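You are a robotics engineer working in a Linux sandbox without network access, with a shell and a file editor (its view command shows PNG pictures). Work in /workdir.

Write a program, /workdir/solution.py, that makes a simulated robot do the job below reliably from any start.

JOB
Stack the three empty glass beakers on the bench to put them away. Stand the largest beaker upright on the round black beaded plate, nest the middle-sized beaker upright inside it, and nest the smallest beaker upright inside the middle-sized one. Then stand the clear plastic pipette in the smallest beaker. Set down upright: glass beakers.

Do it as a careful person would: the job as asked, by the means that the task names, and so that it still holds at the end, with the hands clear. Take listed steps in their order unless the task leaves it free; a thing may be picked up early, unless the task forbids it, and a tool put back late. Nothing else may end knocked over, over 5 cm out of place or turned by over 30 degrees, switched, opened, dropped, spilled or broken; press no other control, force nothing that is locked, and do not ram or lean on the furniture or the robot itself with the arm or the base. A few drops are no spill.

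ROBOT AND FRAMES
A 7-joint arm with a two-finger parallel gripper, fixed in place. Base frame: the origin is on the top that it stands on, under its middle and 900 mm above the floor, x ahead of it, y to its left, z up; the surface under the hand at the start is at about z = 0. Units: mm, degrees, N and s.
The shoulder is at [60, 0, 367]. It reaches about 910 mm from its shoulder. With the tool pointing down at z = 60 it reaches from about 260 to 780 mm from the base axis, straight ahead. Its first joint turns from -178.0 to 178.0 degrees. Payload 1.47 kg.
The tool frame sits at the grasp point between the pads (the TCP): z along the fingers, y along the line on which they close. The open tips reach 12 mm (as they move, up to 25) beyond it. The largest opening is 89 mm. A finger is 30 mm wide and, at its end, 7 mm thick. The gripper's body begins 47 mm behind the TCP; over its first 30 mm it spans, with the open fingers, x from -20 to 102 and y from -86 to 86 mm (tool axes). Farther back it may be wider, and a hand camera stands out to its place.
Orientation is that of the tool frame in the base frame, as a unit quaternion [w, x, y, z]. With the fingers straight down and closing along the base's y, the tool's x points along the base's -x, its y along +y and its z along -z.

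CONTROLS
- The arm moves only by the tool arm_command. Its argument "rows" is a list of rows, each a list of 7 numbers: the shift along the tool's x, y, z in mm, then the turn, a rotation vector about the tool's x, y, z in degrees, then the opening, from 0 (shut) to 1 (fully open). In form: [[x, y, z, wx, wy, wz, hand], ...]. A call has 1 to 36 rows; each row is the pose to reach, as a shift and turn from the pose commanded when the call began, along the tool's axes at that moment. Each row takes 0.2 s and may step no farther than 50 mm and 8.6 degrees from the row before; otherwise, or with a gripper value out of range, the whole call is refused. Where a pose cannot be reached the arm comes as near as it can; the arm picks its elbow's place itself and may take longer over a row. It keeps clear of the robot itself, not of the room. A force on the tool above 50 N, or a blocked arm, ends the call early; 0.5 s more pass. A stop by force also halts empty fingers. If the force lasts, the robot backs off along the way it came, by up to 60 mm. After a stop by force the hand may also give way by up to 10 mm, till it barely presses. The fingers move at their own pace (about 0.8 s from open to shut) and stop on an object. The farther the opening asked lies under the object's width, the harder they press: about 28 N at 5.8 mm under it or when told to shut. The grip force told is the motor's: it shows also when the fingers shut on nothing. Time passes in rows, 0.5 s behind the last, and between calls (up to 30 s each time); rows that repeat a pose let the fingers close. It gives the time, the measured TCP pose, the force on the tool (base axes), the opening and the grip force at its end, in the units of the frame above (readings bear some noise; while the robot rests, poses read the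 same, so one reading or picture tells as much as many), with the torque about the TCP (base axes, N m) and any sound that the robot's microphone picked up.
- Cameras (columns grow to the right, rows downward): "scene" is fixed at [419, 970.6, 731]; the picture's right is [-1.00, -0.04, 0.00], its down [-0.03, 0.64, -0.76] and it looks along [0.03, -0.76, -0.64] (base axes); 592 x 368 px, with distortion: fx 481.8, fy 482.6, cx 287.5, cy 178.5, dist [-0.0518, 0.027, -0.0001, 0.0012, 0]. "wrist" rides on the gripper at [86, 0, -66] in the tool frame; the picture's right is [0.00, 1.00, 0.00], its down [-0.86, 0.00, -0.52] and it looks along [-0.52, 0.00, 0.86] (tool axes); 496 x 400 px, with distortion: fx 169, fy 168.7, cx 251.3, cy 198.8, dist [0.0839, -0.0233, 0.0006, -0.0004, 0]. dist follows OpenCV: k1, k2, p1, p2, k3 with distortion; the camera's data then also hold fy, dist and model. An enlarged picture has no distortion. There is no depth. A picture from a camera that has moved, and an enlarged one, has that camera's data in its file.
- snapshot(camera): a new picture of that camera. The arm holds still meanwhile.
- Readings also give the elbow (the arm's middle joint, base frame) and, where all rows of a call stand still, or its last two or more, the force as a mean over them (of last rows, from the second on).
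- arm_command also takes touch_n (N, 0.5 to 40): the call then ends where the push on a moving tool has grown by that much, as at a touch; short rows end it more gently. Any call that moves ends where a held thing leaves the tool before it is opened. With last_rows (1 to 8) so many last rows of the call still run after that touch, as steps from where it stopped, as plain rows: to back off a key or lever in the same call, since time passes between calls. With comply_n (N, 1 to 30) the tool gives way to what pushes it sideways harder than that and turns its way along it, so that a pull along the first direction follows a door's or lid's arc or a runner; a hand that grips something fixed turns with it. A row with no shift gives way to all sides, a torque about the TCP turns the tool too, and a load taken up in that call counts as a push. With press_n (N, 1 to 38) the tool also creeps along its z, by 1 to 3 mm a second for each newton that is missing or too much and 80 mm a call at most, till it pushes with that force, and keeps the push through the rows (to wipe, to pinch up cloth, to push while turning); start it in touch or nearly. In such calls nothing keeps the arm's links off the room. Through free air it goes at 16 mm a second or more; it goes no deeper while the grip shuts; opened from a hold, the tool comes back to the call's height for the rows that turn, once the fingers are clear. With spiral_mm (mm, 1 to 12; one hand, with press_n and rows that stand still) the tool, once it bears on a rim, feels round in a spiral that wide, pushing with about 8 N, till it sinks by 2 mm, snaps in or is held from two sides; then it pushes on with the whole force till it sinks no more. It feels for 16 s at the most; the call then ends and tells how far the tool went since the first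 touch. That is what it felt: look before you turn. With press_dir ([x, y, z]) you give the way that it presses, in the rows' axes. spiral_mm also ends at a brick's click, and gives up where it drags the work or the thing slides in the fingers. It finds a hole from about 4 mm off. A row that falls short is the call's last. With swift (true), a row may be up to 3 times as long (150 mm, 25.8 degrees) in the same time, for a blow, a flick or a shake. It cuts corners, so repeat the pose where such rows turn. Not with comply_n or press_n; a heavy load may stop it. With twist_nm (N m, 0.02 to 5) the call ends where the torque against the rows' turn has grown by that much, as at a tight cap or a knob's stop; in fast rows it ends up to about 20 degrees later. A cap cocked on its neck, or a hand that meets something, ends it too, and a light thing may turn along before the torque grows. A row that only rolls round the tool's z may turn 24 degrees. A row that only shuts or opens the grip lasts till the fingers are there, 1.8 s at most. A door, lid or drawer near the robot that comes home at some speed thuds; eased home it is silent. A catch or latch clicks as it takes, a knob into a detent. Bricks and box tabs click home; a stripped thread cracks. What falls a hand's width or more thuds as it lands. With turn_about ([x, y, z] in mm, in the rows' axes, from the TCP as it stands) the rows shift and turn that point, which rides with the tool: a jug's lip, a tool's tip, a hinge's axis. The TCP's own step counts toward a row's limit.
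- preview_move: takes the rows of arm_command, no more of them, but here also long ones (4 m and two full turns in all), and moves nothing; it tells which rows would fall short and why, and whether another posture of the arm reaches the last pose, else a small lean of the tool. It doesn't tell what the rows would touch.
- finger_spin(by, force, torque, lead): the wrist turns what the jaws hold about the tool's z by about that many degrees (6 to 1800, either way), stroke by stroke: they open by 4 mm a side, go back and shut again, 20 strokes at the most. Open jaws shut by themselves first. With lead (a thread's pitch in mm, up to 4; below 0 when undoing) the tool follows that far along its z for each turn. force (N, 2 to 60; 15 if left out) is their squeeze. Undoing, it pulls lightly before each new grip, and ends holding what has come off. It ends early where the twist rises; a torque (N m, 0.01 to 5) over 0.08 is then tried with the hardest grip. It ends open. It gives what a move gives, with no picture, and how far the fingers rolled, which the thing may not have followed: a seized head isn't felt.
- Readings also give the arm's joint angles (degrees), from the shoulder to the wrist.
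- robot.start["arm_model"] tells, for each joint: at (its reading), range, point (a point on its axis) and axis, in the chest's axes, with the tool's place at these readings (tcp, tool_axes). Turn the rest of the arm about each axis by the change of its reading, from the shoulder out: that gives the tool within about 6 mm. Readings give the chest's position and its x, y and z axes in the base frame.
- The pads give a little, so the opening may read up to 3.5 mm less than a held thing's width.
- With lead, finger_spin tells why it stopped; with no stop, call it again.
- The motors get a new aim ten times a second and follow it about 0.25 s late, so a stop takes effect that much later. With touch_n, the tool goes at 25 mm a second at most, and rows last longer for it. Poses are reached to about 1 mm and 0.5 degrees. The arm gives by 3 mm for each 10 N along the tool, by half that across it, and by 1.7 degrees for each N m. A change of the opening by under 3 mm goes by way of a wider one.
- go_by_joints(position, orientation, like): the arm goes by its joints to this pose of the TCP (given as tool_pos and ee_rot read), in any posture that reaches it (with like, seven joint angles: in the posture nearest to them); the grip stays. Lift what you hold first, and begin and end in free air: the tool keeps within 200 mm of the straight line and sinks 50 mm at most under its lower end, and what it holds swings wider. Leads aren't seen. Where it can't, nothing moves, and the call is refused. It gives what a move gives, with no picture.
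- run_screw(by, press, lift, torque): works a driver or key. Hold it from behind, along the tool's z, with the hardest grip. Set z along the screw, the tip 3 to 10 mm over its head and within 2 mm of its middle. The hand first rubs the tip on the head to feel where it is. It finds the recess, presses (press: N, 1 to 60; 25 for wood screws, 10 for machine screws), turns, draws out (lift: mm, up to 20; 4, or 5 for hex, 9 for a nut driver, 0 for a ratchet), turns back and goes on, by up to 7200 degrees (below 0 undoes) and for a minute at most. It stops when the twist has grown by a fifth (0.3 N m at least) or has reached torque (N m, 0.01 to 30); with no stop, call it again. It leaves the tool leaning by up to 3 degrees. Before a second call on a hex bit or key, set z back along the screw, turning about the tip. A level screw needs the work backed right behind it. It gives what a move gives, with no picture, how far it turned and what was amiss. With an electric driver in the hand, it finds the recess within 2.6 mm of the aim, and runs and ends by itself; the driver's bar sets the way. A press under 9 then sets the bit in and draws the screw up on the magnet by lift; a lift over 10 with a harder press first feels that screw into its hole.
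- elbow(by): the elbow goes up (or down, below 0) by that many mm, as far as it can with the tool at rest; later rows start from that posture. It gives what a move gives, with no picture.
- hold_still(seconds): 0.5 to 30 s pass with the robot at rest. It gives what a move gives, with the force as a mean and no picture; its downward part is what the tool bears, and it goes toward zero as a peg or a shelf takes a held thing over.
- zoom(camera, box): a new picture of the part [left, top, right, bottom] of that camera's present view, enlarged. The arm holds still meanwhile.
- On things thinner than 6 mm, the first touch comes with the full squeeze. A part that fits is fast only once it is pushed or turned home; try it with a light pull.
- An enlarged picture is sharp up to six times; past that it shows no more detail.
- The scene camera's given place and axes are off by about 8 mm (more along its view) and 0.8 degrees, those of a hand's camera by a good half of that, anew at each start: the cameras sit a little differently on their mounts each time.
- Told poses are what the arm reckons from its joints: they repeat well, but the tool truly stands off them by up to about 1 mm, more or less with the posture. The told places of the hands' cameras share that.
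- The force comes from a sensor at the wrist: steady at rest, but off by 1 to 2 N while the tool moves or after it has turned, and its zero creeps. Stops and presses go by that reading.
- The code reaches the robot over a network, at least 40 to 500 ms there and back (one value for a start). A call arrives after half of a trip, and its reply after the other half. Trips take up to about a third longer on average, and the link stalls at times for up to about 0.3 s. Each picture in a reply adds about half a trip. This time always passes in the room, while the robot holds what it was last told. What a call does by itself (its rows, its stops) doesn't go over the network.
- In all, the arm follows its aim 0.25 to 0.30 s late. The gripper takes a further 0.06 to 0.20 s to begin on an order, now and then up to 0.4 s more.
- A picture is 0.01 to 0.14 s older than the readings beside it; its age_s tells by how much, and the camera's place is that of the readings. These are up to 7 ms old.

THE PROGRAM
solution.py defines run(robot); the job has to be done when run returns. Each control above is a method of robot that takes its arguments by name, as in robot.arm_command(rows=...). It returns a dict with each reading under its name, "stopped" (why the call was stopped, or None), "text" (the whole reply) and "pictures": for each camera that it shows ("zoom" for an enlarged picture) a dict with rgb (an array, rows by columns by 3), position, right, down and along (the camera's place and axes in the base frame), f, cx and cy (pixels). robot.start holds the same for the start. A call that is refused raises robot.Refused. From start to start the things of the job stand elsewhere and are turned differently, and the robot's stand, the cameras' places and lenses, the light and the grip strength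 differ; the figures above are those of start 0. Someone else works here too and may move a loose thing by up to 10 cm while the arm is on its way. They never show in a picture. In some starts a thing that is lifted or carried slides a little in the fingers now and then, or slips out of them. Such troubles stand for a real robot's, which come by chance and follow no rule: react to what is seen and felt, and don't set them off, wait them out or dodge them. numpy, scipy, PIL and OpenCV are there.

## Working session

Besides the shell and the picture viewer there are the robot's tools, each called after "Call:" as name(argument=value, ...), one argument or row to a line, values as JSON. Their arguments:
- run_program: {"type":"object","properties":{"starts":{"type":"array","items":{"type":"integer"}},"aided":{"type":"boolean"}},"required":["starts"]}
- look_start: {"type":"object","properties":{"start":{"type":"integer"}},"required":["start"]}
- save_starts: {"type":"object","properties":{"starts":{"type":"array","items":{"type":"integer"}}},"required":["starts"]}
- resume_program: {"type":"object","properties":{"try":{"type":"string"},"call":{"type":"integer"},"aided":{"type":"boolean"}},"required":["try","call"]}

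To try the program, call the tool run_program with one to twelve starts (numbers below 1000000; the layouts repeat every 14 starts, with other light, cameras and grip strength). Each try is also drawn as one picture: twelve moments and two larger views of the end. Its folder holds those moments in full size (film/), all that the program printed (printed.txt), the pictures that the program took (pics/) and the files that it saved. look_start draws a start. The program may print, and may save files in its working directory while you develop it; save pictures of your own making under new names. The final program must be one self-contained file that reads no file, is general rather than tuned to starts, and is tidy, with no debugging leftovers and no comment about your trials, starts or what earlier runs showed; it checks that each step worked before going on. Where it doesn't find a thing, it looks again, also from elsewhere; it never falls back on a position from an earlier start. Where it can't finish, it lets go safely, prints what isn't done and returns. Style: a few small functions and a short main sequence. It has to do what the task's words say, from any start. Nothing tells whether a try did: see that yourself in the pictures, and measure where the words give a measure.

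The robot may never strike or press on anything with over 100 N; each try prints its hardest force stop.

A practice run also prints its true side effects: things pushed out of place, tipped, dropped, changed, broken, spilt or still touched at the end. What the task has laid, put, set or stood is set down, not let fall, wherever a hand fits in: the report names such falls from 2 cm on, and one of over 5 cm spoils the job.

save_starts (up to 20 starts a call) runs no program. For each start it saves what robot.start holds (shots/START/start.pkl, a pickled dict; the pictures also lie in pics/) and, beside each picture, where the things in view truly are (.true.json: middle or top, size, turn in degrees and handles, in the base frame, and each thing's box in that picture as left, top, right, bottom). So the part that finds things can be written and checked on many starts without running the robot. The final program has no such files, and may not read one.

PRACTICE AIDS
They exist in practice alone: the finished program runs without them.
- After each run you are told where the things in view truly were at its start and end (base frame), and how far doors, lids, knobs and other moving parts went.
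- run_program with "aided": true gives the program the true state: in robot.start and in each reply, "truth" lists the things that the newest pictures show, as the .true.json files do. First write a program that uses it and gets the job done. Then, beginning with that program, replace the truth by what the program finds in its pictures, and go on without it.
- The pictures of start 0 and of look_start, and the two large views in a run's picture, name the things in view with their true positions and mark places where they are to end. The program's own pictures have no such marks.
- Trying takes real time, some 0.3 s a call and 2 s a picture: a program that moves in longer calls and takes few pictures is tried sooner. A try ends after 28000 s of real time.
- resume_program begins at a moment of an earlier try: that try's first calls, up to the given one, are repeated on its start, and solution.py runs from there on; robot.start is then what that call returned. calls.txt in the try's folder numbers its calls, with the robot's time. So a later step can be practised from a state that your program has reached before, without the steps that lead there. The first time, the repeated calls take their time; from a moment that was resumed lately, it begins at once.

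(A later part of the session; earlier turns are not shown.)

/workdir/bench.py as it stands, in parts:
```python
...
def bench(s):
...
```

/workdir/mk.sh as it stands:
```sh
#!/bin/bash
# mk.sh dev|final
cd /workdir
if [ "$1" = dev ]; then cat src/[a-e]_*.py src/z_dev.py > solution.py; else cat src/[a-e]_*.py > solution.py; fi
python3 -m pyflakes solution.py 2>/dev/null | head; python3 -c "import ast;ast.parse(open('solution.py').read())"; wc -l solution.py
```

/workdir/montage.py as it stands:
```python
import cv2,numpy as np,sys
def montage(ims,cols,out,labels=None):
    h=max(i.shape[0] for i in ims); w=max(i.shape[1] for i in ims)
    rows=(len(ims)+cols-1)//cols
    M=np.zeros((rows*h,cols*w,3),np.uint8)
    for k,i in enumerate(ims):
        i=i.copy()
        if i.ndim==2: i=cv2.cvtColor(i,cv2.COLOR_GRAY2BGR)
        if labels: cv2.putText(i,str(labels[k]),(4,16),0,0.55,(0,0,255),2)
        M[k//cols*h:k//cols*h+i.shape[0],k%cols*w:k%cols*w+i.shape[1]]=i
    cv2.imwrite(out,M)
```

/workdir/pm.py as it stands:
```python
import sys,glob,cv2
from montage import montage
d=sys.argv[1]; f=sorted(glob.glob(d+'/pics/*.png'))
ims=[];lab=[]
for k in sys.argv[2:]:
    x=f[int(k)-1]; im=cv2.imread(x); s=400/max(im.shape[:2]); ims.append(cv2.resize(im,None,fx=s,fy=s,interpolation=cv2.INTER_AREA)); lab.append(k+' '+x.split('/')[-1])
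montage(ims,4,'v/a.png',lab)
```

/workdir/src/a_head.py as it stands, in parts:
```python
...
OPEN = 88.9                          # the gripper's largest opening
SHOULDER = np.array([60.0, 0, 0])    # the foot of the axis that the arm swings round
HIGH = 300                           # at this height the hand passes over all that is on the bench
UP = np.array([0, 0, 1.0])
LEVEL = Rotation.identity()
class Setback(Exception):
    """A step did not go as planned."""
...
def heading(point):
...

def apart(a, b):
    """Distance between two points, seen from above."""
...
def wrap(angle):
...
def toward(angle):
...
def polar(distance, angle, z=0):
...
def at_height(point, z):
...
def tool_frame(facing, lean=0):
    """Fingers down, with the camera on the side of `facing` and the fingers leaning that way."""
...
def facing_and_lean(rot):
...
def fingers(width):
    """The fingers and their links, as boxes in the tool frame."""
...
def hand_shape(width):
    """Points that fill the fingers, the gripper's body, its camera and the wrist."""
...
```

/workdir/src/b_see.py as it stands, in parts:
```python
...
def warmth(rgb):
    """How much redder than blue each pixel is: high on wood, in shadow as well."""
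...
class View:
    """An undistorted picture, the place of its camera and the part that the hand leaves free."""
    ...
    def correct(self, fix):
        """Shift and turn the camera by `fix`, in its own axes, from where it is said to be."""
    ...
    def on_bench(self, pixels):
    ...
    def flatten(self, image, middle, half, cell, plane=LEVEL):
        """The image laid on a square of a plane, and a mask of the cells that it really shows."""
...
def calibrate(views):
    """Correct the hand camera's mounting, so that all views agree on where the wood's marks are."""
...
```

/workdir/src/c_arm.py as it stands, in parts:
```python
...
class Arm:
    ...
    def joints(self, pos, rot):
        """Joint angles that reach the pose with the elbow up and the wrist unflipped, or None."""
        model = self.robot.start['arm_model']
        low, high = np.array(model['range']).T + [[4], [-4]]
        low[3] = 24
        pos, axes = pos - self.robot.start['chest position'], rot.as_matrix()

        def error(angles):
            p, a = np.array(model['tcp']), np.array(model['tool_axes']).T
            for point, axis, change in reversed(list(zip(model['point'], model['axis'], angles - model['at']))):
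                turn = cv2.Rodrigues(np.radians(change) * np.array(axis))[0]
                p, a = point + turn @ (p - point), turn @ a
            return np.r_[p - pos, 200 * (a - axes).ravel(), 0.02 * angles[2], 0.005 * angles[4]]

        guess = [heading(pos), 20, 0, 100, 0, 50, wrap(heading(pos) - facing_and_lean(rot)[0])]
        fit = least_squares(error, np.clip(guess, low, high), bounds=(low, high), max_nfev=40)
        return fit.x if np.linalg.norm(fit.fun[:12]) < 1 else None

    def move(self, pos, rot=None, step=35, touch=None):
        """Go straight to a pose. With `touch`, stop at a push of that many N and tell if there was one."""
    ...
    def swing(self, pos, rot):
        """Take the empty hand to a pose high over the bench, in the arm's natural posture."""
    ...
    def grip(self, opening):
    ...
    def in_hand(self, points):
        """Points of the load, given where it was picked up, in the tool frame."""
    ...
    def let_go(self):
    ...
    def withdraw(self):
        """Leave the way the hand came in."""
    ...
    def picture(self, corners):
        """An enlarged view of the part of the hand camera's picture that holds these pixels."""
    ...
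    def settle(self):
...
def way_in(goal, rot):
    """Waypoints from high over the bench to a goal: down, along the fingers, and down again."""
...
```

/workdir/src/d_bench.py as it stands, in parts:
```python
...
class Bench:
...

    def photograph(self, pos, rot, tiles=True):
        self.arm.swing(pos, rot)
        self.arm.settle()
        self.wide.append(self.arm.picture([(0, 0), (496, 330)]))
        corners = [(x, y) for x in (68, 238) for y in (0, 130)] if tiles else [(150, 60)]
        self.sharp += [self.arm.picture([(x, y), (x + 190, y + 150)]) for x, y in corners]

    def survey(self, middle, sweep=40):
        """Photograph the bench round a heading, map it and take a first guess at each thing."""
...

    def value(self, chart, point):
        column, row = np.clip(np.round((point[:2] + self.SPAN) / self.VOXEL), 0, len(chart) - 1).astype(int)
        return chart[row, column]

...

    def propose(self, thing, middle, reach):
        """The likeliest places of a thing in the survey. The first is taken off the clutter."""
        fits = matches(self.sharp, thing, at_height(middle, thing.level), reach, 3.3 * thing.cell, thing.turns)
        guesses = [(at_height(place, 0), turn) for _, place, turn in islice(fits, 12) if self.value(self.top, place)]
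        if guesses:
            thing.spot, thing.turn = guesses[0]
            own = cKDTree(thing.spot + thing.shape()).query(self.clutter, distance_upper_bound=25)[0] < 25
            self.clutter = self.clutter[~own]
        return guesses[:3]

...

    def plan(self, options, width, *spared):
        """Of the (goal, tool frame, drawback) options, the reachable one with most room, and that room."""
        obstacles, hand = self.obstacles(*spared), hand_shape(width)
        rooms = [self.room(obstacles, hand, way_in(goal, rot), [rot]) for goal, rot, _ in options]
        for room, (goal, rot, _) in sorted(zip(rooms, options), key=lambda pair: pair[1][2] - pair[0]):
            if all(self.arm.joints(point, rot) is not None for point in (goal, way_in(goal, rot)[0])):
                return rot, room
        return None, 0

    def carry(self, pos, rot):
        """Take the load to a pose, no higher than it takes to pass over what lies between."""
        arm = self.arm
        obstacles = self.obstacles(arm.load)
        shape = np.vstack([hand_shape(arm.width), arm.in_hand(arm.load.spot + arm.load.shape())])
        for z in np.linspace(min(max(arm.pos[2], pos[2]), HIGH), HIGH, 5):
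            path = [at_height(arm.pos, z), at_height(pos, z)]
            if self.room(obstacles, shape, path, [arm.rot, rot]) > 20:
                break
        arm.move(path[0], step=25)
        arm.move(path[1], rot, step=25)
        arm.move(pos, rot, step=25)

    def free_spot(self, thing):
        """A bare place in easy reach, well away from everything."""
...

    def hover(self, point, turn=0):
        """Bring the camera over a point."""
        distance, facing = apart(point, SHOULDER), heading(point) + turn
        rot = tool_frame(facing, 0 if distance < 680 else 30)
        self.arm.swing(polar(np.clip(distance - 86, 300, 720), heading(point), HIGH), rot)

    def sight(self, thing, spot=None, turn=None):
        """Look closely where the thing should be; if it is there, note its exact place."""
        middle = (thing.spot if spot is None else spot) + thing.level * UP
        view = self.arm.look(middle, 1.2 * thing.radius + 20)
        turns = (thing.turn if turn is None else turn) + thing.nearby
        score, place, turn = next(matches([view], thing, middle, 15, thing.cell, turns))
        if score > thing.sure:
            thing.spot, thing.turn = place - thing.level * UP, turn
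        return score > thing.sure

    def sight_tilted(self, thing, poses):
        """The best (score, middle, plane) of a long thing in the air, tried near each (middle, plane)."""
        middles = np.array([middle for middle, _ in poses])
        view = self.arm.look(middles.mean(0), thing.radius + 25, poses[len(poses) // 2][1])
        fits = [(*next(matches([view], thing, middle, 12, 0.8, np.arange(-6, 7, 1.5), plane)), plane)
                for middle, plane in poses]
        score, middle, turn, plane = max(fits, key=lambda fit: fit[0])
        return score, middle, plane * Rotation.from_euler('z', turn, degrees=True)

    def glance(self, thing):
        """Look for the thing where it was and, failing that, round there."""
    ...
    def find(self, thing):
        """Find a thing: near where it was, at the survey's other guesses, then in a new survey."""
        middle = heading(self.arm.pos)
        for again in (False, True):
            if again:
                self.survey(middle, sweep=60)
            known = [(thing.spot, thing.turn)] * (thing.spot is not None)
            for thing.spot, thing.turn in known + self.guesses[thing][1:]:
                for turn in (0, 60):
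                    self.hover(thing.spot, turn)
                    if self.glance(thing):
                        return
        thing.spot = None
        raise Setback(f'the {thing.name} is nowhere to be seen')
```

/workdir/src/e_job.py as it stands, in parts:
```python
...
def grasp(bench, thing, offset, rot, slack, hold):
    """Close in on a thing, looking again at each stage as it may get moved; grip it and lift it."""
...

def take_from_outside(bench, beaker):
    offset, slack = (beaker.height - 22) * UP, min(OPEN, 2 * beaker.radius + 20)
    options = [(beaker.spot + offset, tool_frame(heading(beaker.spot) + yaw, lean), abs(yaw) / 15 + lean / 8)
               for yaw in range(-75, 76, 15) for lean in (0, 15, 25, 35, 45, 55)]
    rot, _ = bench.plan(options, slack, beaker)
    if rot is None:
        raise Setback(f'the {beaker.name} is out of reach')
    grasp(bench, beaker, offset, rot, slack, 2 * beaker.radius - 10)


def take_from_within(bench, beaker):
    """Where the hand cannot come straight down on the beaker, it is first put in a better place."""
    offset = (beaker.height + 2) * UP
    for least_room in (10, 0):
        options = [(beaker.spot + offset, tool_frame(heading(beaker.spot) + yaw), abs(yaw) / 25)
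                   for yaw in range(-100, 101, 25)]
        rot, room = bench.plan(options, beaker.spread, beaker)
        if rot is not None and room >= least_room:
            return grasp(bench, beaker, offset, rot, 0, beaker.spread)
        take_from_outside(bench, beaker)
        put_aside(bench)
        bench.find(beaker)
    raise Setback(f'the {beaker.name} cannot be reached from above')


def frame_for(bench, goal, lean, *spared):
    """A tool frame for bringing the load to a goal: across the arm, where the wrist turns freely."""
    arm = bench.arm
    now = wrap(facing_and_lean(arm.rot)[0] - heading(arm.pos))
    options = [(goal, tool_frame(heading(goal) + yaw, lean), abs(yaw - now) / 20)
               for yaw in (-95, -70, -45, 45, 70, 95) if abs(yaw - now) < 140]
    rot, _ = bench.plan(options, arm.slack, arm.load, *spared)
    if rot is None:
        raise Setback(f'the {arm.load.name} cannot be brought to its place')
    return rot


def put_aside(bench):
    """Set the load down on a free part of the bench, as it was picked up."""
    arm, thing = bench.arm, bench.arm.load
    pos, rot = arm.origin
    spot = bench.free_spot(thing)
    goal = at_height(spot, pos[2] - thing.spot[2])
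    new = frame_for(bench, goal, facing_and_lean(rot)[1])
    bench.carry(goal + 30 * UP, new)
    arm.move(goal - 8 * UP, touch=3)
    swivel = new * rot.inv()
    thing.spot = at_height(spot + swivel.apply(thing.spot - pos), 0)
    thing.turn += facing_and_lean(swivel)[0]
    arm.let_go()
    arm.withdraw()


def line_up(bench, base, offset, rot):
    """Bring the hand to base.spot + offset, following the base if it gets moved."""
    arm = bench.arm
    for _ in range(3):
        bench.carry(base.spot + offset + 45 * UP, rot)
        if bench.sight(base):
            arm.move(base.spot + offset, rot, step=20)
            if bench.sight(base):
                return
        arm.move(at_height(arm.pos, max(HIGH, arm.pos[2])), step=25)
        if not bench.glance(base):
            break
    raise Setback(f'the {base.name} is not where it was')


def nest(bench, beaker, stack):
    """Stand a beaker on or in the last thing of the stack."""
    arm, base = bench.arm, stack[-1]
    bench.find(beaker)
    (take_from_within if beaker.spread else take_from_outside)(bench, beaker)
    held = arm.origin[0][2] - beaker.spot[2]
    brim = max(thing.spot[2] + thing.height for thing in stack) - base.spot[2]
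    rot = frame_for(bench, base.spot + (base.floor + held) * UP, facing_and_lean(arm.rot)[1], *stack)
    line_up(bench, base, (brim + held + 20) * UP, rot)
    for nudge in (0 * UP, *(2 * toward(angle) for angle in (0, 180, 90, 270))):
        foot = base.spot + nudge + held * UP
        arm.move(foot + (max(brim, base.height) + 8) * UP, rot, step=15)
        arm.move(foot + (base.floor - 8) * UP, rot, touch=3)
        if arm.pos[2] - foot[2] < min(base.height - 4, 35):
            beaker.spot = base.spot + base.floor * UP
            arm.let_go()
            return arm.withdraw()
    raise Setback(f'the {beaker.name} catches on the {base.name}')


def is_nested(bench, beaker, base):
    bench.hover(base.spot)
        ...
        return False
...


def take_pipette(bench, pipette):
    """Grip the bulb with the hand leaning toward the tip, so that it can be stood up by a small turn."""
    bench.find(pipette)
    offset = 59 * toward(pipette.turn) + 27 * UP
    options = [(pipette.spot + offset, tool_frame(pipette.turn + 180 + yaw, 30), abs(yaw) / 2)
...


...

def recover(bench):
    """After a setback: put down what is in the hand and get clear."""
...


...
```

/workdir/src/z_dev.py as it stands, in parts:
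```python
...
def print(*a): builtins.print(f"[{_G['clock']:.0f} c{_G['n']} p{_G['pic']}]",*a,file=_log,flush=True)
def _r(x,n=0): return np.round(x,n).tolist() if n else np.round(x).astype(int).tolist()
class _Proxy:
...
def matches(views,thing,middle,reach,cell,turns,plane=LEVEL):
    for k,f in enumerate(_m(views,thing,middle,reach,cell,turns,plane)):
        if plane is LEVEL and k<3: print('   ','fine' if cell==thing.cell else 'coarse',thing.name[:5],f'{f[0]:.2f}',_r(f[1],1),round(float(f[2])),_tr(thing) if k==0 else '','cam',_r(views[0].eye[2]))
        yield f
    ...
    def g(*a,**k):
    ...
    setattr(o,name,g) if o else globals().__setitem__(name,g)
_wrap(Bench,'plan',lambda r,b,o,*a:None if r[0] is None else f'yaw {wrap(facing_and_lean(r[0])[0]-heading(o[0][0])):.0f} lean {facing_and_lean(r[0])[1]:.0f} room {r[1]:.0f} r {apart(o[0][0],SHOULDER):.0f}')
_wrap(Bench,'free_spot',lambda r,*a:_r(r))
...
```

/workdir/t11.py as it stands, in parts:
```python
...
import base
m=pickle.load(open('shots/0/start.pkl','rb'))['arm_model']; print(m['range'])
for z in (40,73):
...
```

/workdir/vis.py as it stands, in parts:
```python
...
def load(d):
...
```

View /workdir/v/a.png

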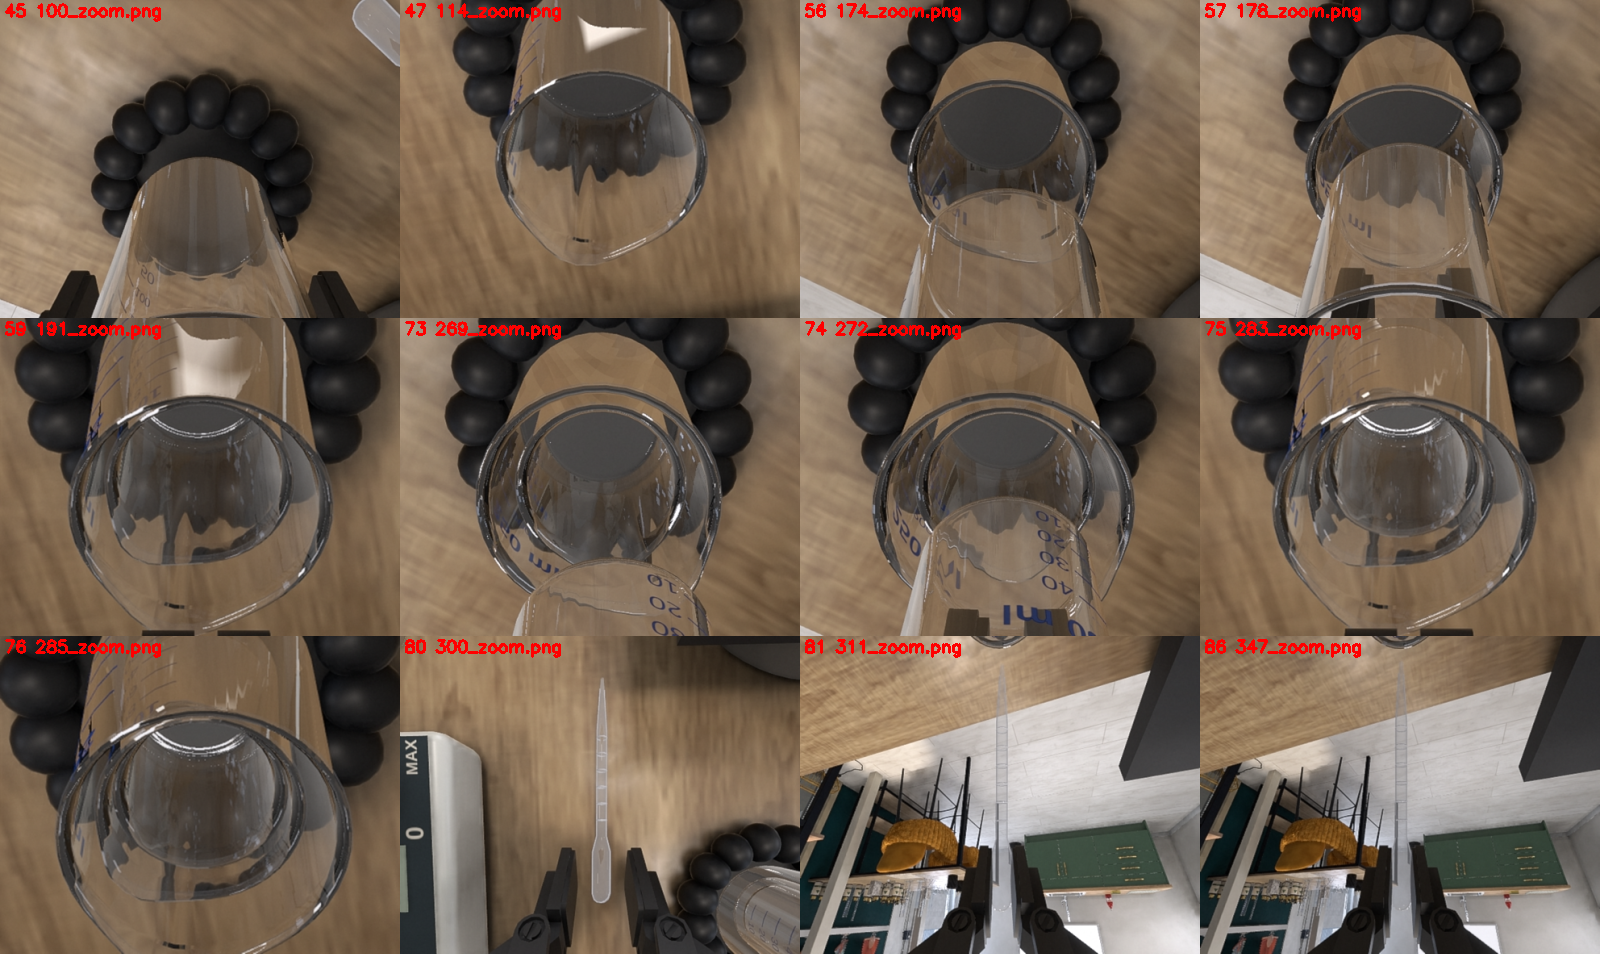

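View /workdir/v/b.png

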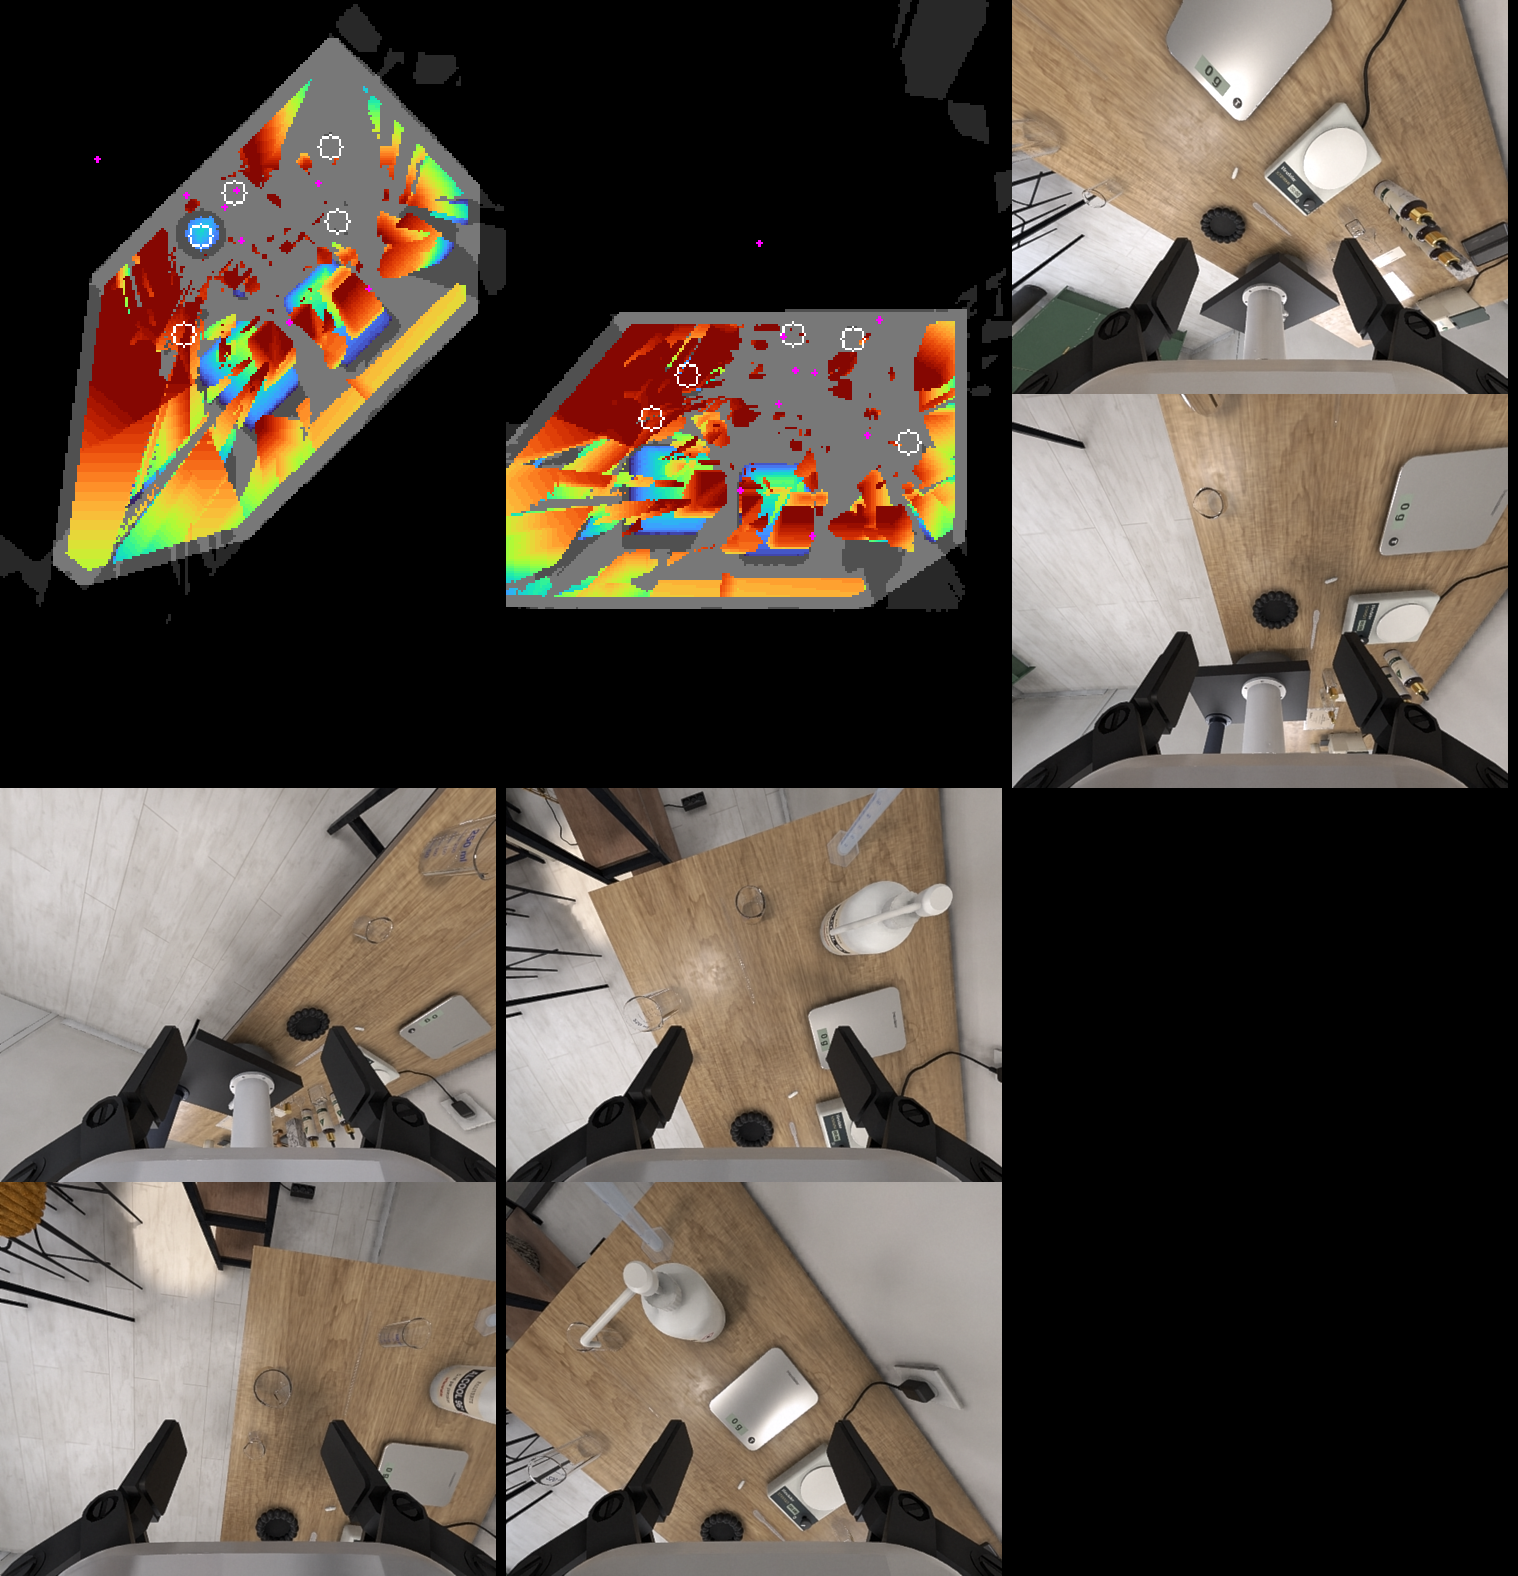

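```bash
cd /workdir; cat > t13.py <<'E'
exec(open('src/a_head.py').read()+open('src/b_see.py').read())
import pickle,sys,bench as B
from montage import montage
SPAN,VOXEL=1080,6
def views(d,key='wide'):
    X=pickle.load(open(d+'/survey.pkl','rb')); V=[]
    for e in X[key]:
        v=View.__new__(View); v.__dict__.update(e); v.rgb=cv2.imdecode(e['rgb'],1); v.free=cv2.imdecode(e['free'],0); V.append(v)
    return X,V
def hull(V,need):
    tints=[np.uint8(np.clip(200*warmth(v.rgb)+60,0,255)) for v in V]
    limit=cv2.threshold(np.concatenate([t.ravel() for t in tints]),0,1,cv2.THRESH_OTSU)[0]
    woods=[cv2.medianBlur(np.uint8(t>limit),5) for t in tints]
    L=[v.flatten(w,0*UP,SPAN,VOXEL) for v,w in zip(V,woods)]
    cl=sum(a*b for a,b in L); bare=cv2.erode(np.uint8(cl>0),np.ones((3,3)))
    marks=[]
    for v,w in zip(V,woods):
        yy,xx=np.indices(w.shape); g=v.on_bench(np.c_[xx.ravel(),yy.ravel()]); i=np.clip(np.round((g[:,:2]+SPAN)/VOXEL),0,360).astype(int)
        w=cv2.erode(w,np.ones((3,3)))
        marks.append(np.float32(np.where(w,-100,bare[i[:,1],i[:,0]].reshape(w.shape))))
    hs=np.arange(0,240,VOXEL)
    votes=np.array([sum(np.multiply(*v.flatten(m,z*UP,SPAN,VOXEL)) for v,m in zip(V,marks)) for z in hs])
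    return votes>need-0.5,bare
def show(occ,bare,s):
    hm=(occ*np.arange(1,len(occ)+1)[:,None,None]).max(0)*VOXEL
    im=cv2.applyColorMap(np.uint8(hm),cv2.COLORMAP_TURBO); im[hm==0]=(bare[...,None]*80)[hm==0]
    o,ang=B.bench(s); M=np.c_[B.rot(ang)*2/VOXEL,(o+B.rot(ang)@[-150,-480]+SPAN)/VOXEL]
    im=cv2.warpAffine(im,M,(470,400),flags=cv2.WARP_INVERSE_MAP)
    P=lambda a,b:(int((a+150)/2),int((b+480)/2))
    cv2.circle(im,P(547,-250),27,(255,255,255),1); cv2.line(im,P(547,-250),P(547,-145),(255,255,255),1)
    return im[::-1]
if __name__=='__main__':
  ims=[]
  for d,s in (('runs/010_start0',0),('runs/010_start8',8)):
    X,V=views(d)
    for need in (1,2,3): ims.append(show(*hull(V,need),s))
  montage(ims,3,'v/a.png')
E
python3 t13.py
```

```text
(no output)
```

View /workdir/v/a.png

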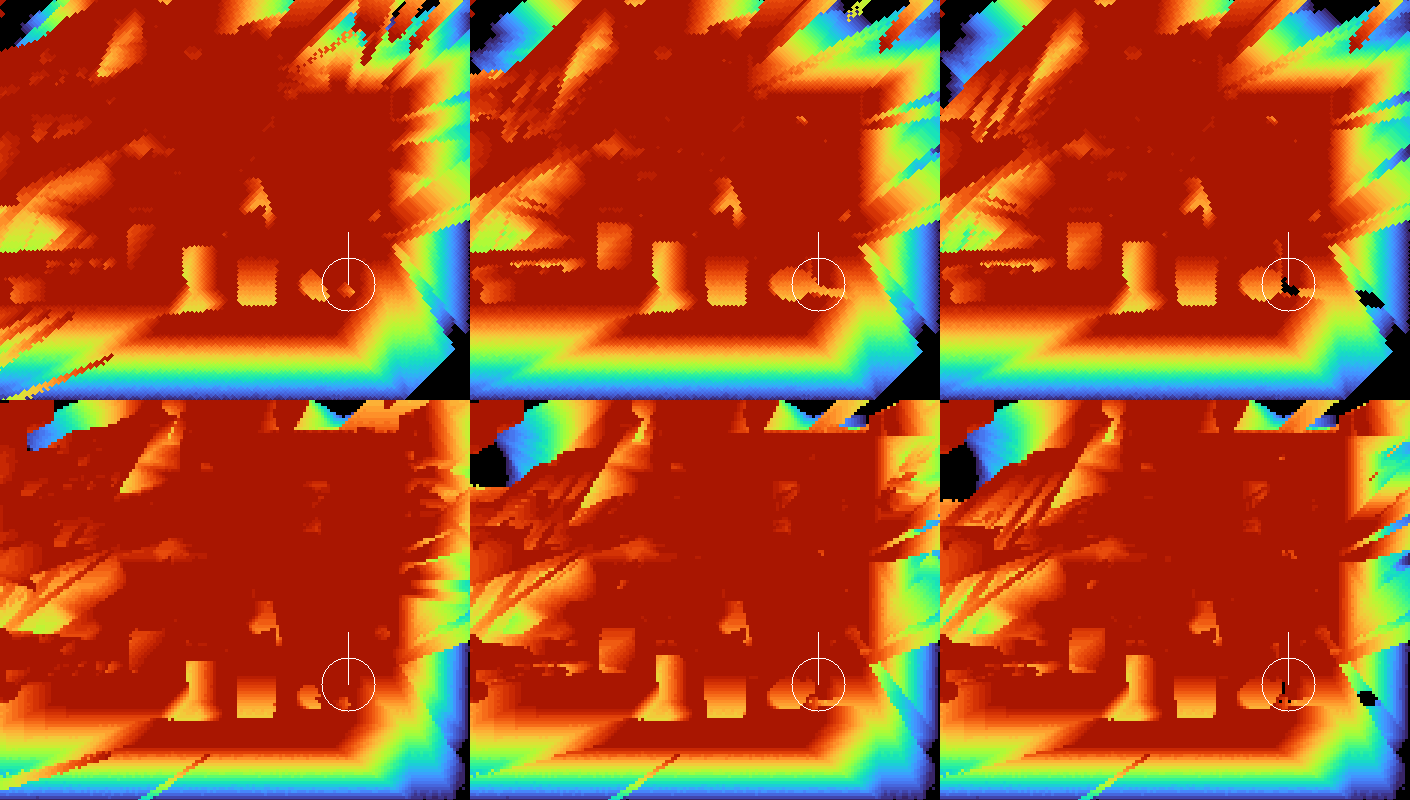

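```bash
cd /workdir; sed -i 's/np.where(w,-100,bare\[i\[:,1\],i\[:,0\]\].reshape(w.shape))/np.where(w,-100.,1.*bare[i[:,1],i[:,0]].reshape(w.shape))/' t13.py; python3 t13.py
```

```text
(no output)
```

View /workdir/v/a.png

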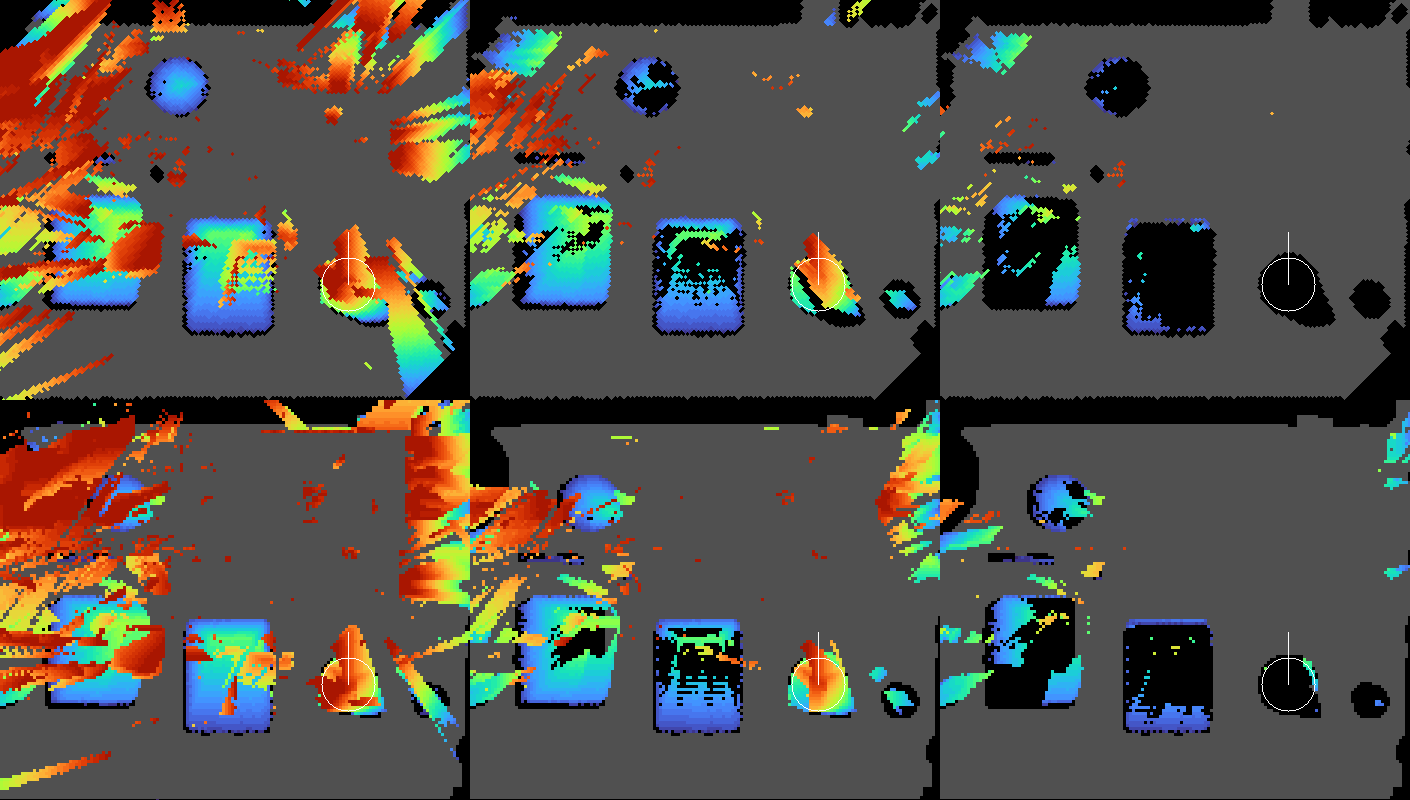

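```bash
cd /workdir
cat > t14.py <<'E'
exec(open('src/a_head.py').read()+open('src/b_see.py').read()+open('src/c_arm.py').read().replace('low[3] = 24','low[3] = LOW'))
import pickle,types
a=Arm(types.SimpleNamespace(start=pickle.load(open('shots/0/start.pkl','rb'))))
def rmax(z,l,yaw=0):
    lo,hi=450,950
    for _ in range(9):
        m=(lo+hi)/2
        if a.joints(polar(m,0,z),tool_frame(yaw,l)) is None: hi=m
        else: lo=m
    return int(lo)
for LOW in (24,16):
  for z in (38,51,73,83): print(LOW,z,[(l,rmax(z,l)) for l in (25,35,45,50,55,60,65)])
print([(y,rmax(73,45,y)) for y in (15,30,45,60,75)])
for z in (400,450,500,550): print(z,[(l,rmax(z,l)) for l in (0,15,30,40)])
print(a.joints(polar(853,0,73),tool_frame(0,50)))
E
python3 t14.py
```

```text
24 38 [(25, 807), (35, 830), (45, 843), (50, 845), (55, 845), (60, 841), (65, 834)]
24 51 [(25, 810), (35, 833), (45, 847), (50, 850), (55, 850), (60, 847), (65, 841)]
24 73 [(25, 814), (35, 838), (45, 854), (50, 857), (55, 858), (60, 856), (65, 851)]
24 83 [(25, 816), (35, 840), (45, 856), (50, 861), (55, 862), (60, 860), (65, 855)]
16 38 [(25, 808), (35, 830), (45, 843), (50, 845), (55, 845), (60, 841), (65, 834)]
16 51 [(25, 810), (35, 833), (45, 847), (50, 850), (55, 850), (60, 847), (65, 841)]
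16 73 [(25, 814), (35, 838), (45, 854), (50, 858), (55, 858), (60, 856), (65, 851)]
16 83 [(25, 816), (35, 840), (45, 857), (50, 861), (55, 862), (60, 860), (65, 855)]
[(15, 850), (30, 838), (45, 815), (60, 782), (75, 740)]
400 [(0, 661), (15, 736), (30, 804), (40, 842)]
450 [(0, 635), (15, 712), (30, 784), (40, 826)]
500 [(0, 603), (15, 683), (30, 760), (40, 806)]
550 [(0, 563), (15, 648), (30, 731), (40, 780)]
[-6.32633340e-03  9.04032546e+01  9.53226770e-03  3.56582221e+01
  4.89761812e-02  3.95014852e+00 -5.63058023e-02]
```

```bash
cd /workdir; python3 - <<'E'
s=open('src/d_bench.py').read()
a=s.index("    def photograph("); b=s.index("    def value(")
s=s[:a]+'''    def photograph(self, distance, angle, z, lean, boxes, turn=0):
        self.arm.swing(polar(distance, angle, z), tool_frame(angle + turn, lean))
        self.arm.settle()
        return [self.arm.picture(np.reshape(corners, (2, 2))) for corners in boxes]

    def survey(self, middle, sweep=40):
        """Photograph the bench round a heading, map it and take a first guess at each thing."""
        whole, centre = [(70, 10, 430, 300)], [(150, 60, 340, 210)]
        tiles = [(x, y, x + 190, y + 150) for x in (68, 238) for y in (0, 130)]
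        near = middle + np.arange(-sweep, sweep + 1, 40)
        self.arm.grip(OPEN)
        self.wide = [view for angle in near for view in self.photograph(380, angle, 500, 15, whole)]
        self.chart()
        far = [a for a in middle + np.arange(sweep - 4, -sweep, -24) if self.value(self.top, polar(620, a))]
        self.wide += [view for angle in far for view in self.photograph(640, angle, 480, 30, whole)]
        self.sharp = [view for angle in far[::-1] for view in self.photograph(640, angle, 320, 20, tiles + whole)]
        self.sharp += [view for angle in near[::-1] for view in self.photograph(400, angle, 320, 0, tiles + whole)]
        self.wide += self.sharp[4::5]; del self.sharp[4::5]
        self.sharp += [view for turn in (-90, 0, 90) for view in self.photograph(450, middle, 260, 0, centre, turn)]
        self.arm.fix = calibrate(self.sharp)
        for view in self.wide:
            view.correct(self.arm.fix)
        self.chart()
        self.guesses = {thing: self.propose(thing, polar(450, middle), 15 * sweep) for thing in self.things}

'''+s[b:]
a=s.index("    def value("); b=s.index("    def propose(")
s=s[:a]+'''    def value(self, chart, points):
        cells = np.clip(np.round((points[..., :2] + self.SPAN) / self.VOXEL), 0, len(chart) - 1).astype(int)
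        return chart[cells[..., 1], cells[..., 0]]

    def layer(self, images, z):
        """The sum of the wide views' images, laid on the level plane at a height."""
        return sum(np.multiply(*view.flatten(np.float32(image), z * UP, self.SPAN, self.VOXEL))
                   for view, image in zip(self.wide, images))

    def chart(self):
        """Map the bare wood and the clutter: what hides bare wood in two views and is seen through in none."""
        tints = [np.uint8(np.clip(200 * warmth(view.rgb) + 60, 0, 255)) for view in self.wide]
        limit = cv2.threshold(np.concatenate([t.ravel() for t in tints]), 0, 1, cv2.THRESH_OTSU)[0]
        woods = [cv2.medianBlur(np.uint8(tint > limit), 5) for tint in tints]
        bare = cv2.erode(np.uint8(self.layer(woods, 0) > 0.5), np.ones((3, 3)))
        patches = cv2.findContours(cv2.erode(bare, np.ones((5, 5))), cv2.RETR_EXTERNAL, cv2.CHAIN_APPROX_SIMPLE)[0]
        self.top = cv2.fillConvexPoly(0 * bare, cv2.convexHull(max(patches, key=cv2.contourArea)), 1)
        self.top = cv2.dilate(self.top, np.ones((7, 7)))
        self.elbow_room = self.VOXEL * cv2.distanceTransform(bare & self.top, cv2.DIST_L2, 5)
        votes = []
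        for view, wood in zip(self.wide, woods):
            behind = view.on_bench(np.argwhere(wood < 2)[:, ::-1]).reshape(*wood.shape, 3)
            votes.append(np.where(cv2.erode(wood, np.ones((3, 3))), -100.0, self.value(self.elbow_room, behind) > 0))
        heights = np.arange(0, HIGH - 60, self.VOXEL)
        level, row, column = np.nonzero([self.layer(votes, z) * self.top > 1.5 for z in heights])
        self.clutter = np.c_[column * self.VOXEL - self.SPAN, row * self.VOXEL - self.SPAN, heights[level]]

'''+s[b:]
a=s.index("    def plan("); b=s.index("    def carry(")
s=s[:a]+'''    def plan(self, spot, options, width, *spared):
        """Of the (offset, tool frame, drawback) options at a spot, the reachable one with most room."""
        obstacles, hand = self.obstacles(*spared), hand_shape(width)
        ways = [way_in(spot + offset, rot) for offset, rot, _ in options]
        rooms = [self.room(obstacles, hand, way, [rot]) for way, (_, rot, _) in zip(ways, options)]
        for k in np.argsort([drawback - room for room, (_, _, drawback) in zip(rooms, options)]):
            offset, rot, _ = options[k]
            if all(self.arm.joints(point, rot) is not None for point in (ways[k][-1], ways[k][0])):
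                return offset, rot, rooms[k]
        return None, None, -1

'''+s[b:]
a=s.index("    def hover("); b=s.index("    def sight(")
s=s[:a]+'''    def hover(self, point, aside=0):
        """Bring the camera straight over a point, or that far to its left."""
        distance, angle = apart(point, SHOULDER), heading(point)
        rot = tool_frame(angle + (100 if distance < 390 else 0), 0 if distance < 680 else 30)
        pos = at_height(polar(min(distance, 800), angle) - rot.apply(self.arm.eye), HIGH)
        self.arm.swing(pos + aside * toward(angle + 90), rot)

'''+s[b:]
s=s.replace('''                for turn in (0, 60):
                    self.hover(thing.spot, turn)''','''                for aside in (0, 80):
                    self.hover(thing.spot, aside)''')
s=s.replace("def sight_tilted(self, thing, poses):","def sight_tilted(self, thing, poses, reach):").replace("thing, middle, 12, 0.8,","thing, middle, reach, 0.8,")
open('src/d_bench.py','w').write(s)

s=open('src/e_job.py').read()
a=s.index("def take_from_outside("); b=s.index("def put_aside(")
s=s[:a]+'''def take_from_outside(bench, beaker):
    """A far beaker is gripped with the hand leaning and, if need be, by the ends of the fingers."""
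    out, slack = heading(beaker.spot), min(OPEN, 2 * beaker.radius + 20)
    options = [((beaker.height - 18) * UP, tool_frame(out + yaw, lean), abs(yaw) / 15 + lean / 8)
               for yaw in range(-75, 76, 15) for lean in (0, 15, 25, 35, 45, 55)]
    options += [((beaker.height - 15) * UP - short * toward(out), tool_frame(out, 53), 30 + short)
                for short in (4, 8, 12, 16)]
    offset, rot, _ = bench.plan(beaker.spot, options, slack, beaker)
    if rot is None:
        raise Setback(f'the {beaker.name} is out of reach')
    grasp(bench, beaker, offset, rot, slack, 2 * beaker.radius - 10)


def take_from_within(bench, beaker):
    """Where the hand cannot come straight down on the beaker, it is first put in a better place."""
    for least_room in (10, 0):
        options = [((beaker.height + 2) * UP, tool_frame(heading(beaker.spot) + yaw), abs(yaw) / 25)
                   for yaw in range(-100, 101, 25)]
        offset, rot, room = bench.plan(beaker.spot, options, beaker.spread, beaker)
        if room >= least_room:
            return grasp(bench, beaker, offset, rot, 0, beaker.spread)
        take_from_outside(bench, beaker)
        put_aside(bench)
        bench.find(beaker)
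    raise Setback(f'the {beaker.name} cannot be reached from above')


def plan_place(bench, spot, point, lean, *spared):
    """The offset and tool frame that bring a point of the load to a spot, with the hand across the arm."""
    arm = bench.arm
    now = wrap(facing_and_lean(arm.rot)[0] - heading(arm.pos))
    frames = {yaw: tool_frame(heading(spot) + yaw, lean) for yaw in (-95, -70, -45, 45, 70, 95)}
    options = [(-rot.apply(point), rot, abs(yaw - now) / 20) for yaw, rot in frames.items() if abs(yaw - now) < 140]
    offset, rot, _ = bench.plan(spot, options, arm.slack, arm.load, *spared)
    if rot is None:
        raise Setback(f'the {arm.load.name} cannot be brought to its place')
    return offset, rot


'''+s[b:]
a=s.index("def put_aside("); b=s.index("def line_up(")
s=s[:a]+'''def put_aside(bench):
    """Set the load down on a free part of the bench, as it was picked up."""
    arm, thing = bench.arm, bench.arm.load
    spot, (facing, lean) = bench.free_spot(thing), facing_and_lean(arm.origin[1])
    offset, rot = plan_place(bench, spot, arm.in_hand(thing.spot), lean)
    bench.carry(spot + offset + 30 * UP, rot)
    arm.move(spot + offset - 8 * UP, rot, touch=3)
    thing.spot, thing.turn = spot, thing.turn + facing_and_lean(rot)[0] - facing
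    arm.let_go()
    arm.withdraw()


'''+s[b:]
a=s.index("    held = arm.origin[0][2]"); b=s.index("def is_nested(")
s=s[:a]+'''    offset, rot = plan_place(bench, base.spot, arm.in_hand(beaker.spot), facing_and_lean(arm.origin[1])[1], *stack)
    brim = max(thing.spot[2] + thing.height for thing in stack) - base.spot[2]
    line_up(bench, base, offset + (brim + 20) * UP, rot)
    for nudge in (0, *(2 * toward(angle) for angle in (0, 180, 90, 270))):
        foot = base.spot + offset + nudge
        arm.move(foot + (brim + 8) * UP, rot, step=15)
        arm.move(foot + (base.floor - 8) * UP, rot, touch=3)
        if arm.pos[2] - foot[2] < min(base.height - 4, 35):
            beaker.spot = base.spot + base.floor * UP
            arm.let_go()
            return arm.withdraw()
    raise Setback(f'the {beaker.name} catches on the {base.name}')


'''+s[b:]
a=s.index("    offset = 59 * toward(pipette.turn)"); b=s.index("def recover(")
s=s[:a]+'''    options = [(59 * toward(pipette.turn) + 27 * UP, tool_frame(pipette.turn + 180 + yaw, 30), abs(yaw))
               for yaw in (0, -8, 8, -16, 16)]
    offset, rot, _ = bench.plan(pipette.spot, options, 28, pipette)
    if rot is None:
        raise Setback(f'the {pipette.name} is out of reach')
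    grasp(bench, pipette, offset, rot, 28, 0)


def pipette_in_hand(bench, pipette):
    """The pipette's tip and the way it points, in the tool frame: it may have swivelled in the fingers."""
    arm = bench.arm
    pivot = arm.pos + arm.rot.apply(arm.in_hand(pipette.spot + 55 * toward(pipette.turn) + 6 * UP) * [1, 0, 1])
    planes = [arm.rot * Rotation.from_euler('y', 148 + tilt, degrees=True) for tilt in np.arange(-24, 25, 2)]
    score, middle, plane = bench.sight_tilted(pipette, [(pivot - p.apply([55, 0, 0]), p) for p in planes], 4)
    if score < 0.1:
        raise Setback(f'the {pipette.name} is askew in the hand')
    way = plane.apply([-1, 0, 0])
    return arm.rot.inv().apply([middle + pipette.radius * way - arm.pos, way])


def stand(bench, pipette, stack):
    """Slide the pipette into the last beaker, tip first, at the slant at which it will rest."""
    arm, base = bench.arm, stack[-1]
    take_pipette(bench, pipette)
    tip = arm.in_hand(pipette.spot - pipette.radius * toward(pipette.turn))
    offset, rot = plan_place(bench, base.spot, tip, -33, *stack)
    facing = facing_and_lean(rot)[0]
    bench.carry(base.spot + offset + 60 * toward(facing) + 110 * UP, rot)
    tip, way = pipette_in_hand(bench, pipette)
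    rot = tool_frame(facing, 26 - np.degrees(np.arctan2(way[0], way[2])))
    offset = -rot.apply(tip) - 6 * toward(facing)
    line_up(bench, base, offset + 100 * UP, rot)
    mouth, foot = base.spot + offset + 50 * UP, base.spot + offset + 20 * toward(facing) + 7 * UP
    for point in (mouth, foot):
        arm.move(point, rot, touch=3)
    if arm.pos[2] > foot[2] + 15:
        raise Setback(f'the {pipette.name} catches on the beakers')
    arm.let_go()
    arm.move(arm.pos - rot.apply(60 * UP), step=12)
    arm.withdraw()


def is_standing(bench, pipette, base):
    bench.hover(base.spot)
    if not bench.glance(base):
        return False
    poses = [(base.spot + 73 * UP + 16 * toward(side), Rotation.from_euler('ZY', [side, -63], degrees=True))
             for side in range(0, 360, 15)]
    return bench.sight_tilted(pipette, poses, 8)[0] > 0.0


'''+s[b:]
open('src/e_job.py','w').write(s)
s=open('src/z_dev.py').read()
s=s.replace("lambda r,b,o,*a:None if r[0] is None else f'yaw {wrap(facing_and_lean(r[0])[0]-heading(o[0][0])):.0f} lean {facing_and_lean(r[0])[1]:.0f} room {r[1]:.0f} r {apart(o[0][0],SHOULDER):.0f}'",
"lambda r,b,o,*a:None if r[0] is None else f'yaw {wrap(facing_and_lean(r[1])[0]-heading(o)):.0f} lean {facing_and_lean(r[1])[1]:.0f} room {r[2]:.0f} r {apart(o,SHOULDER):.0f} off {_r(r[0])}'")
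s=s.replace("if plane is LEVEL and k<3","if plane is LEVEL and k<2")
open('src/z_dev.py','w').write(s)
E
./mk.sh dev
```

```text
850 solution.py
```

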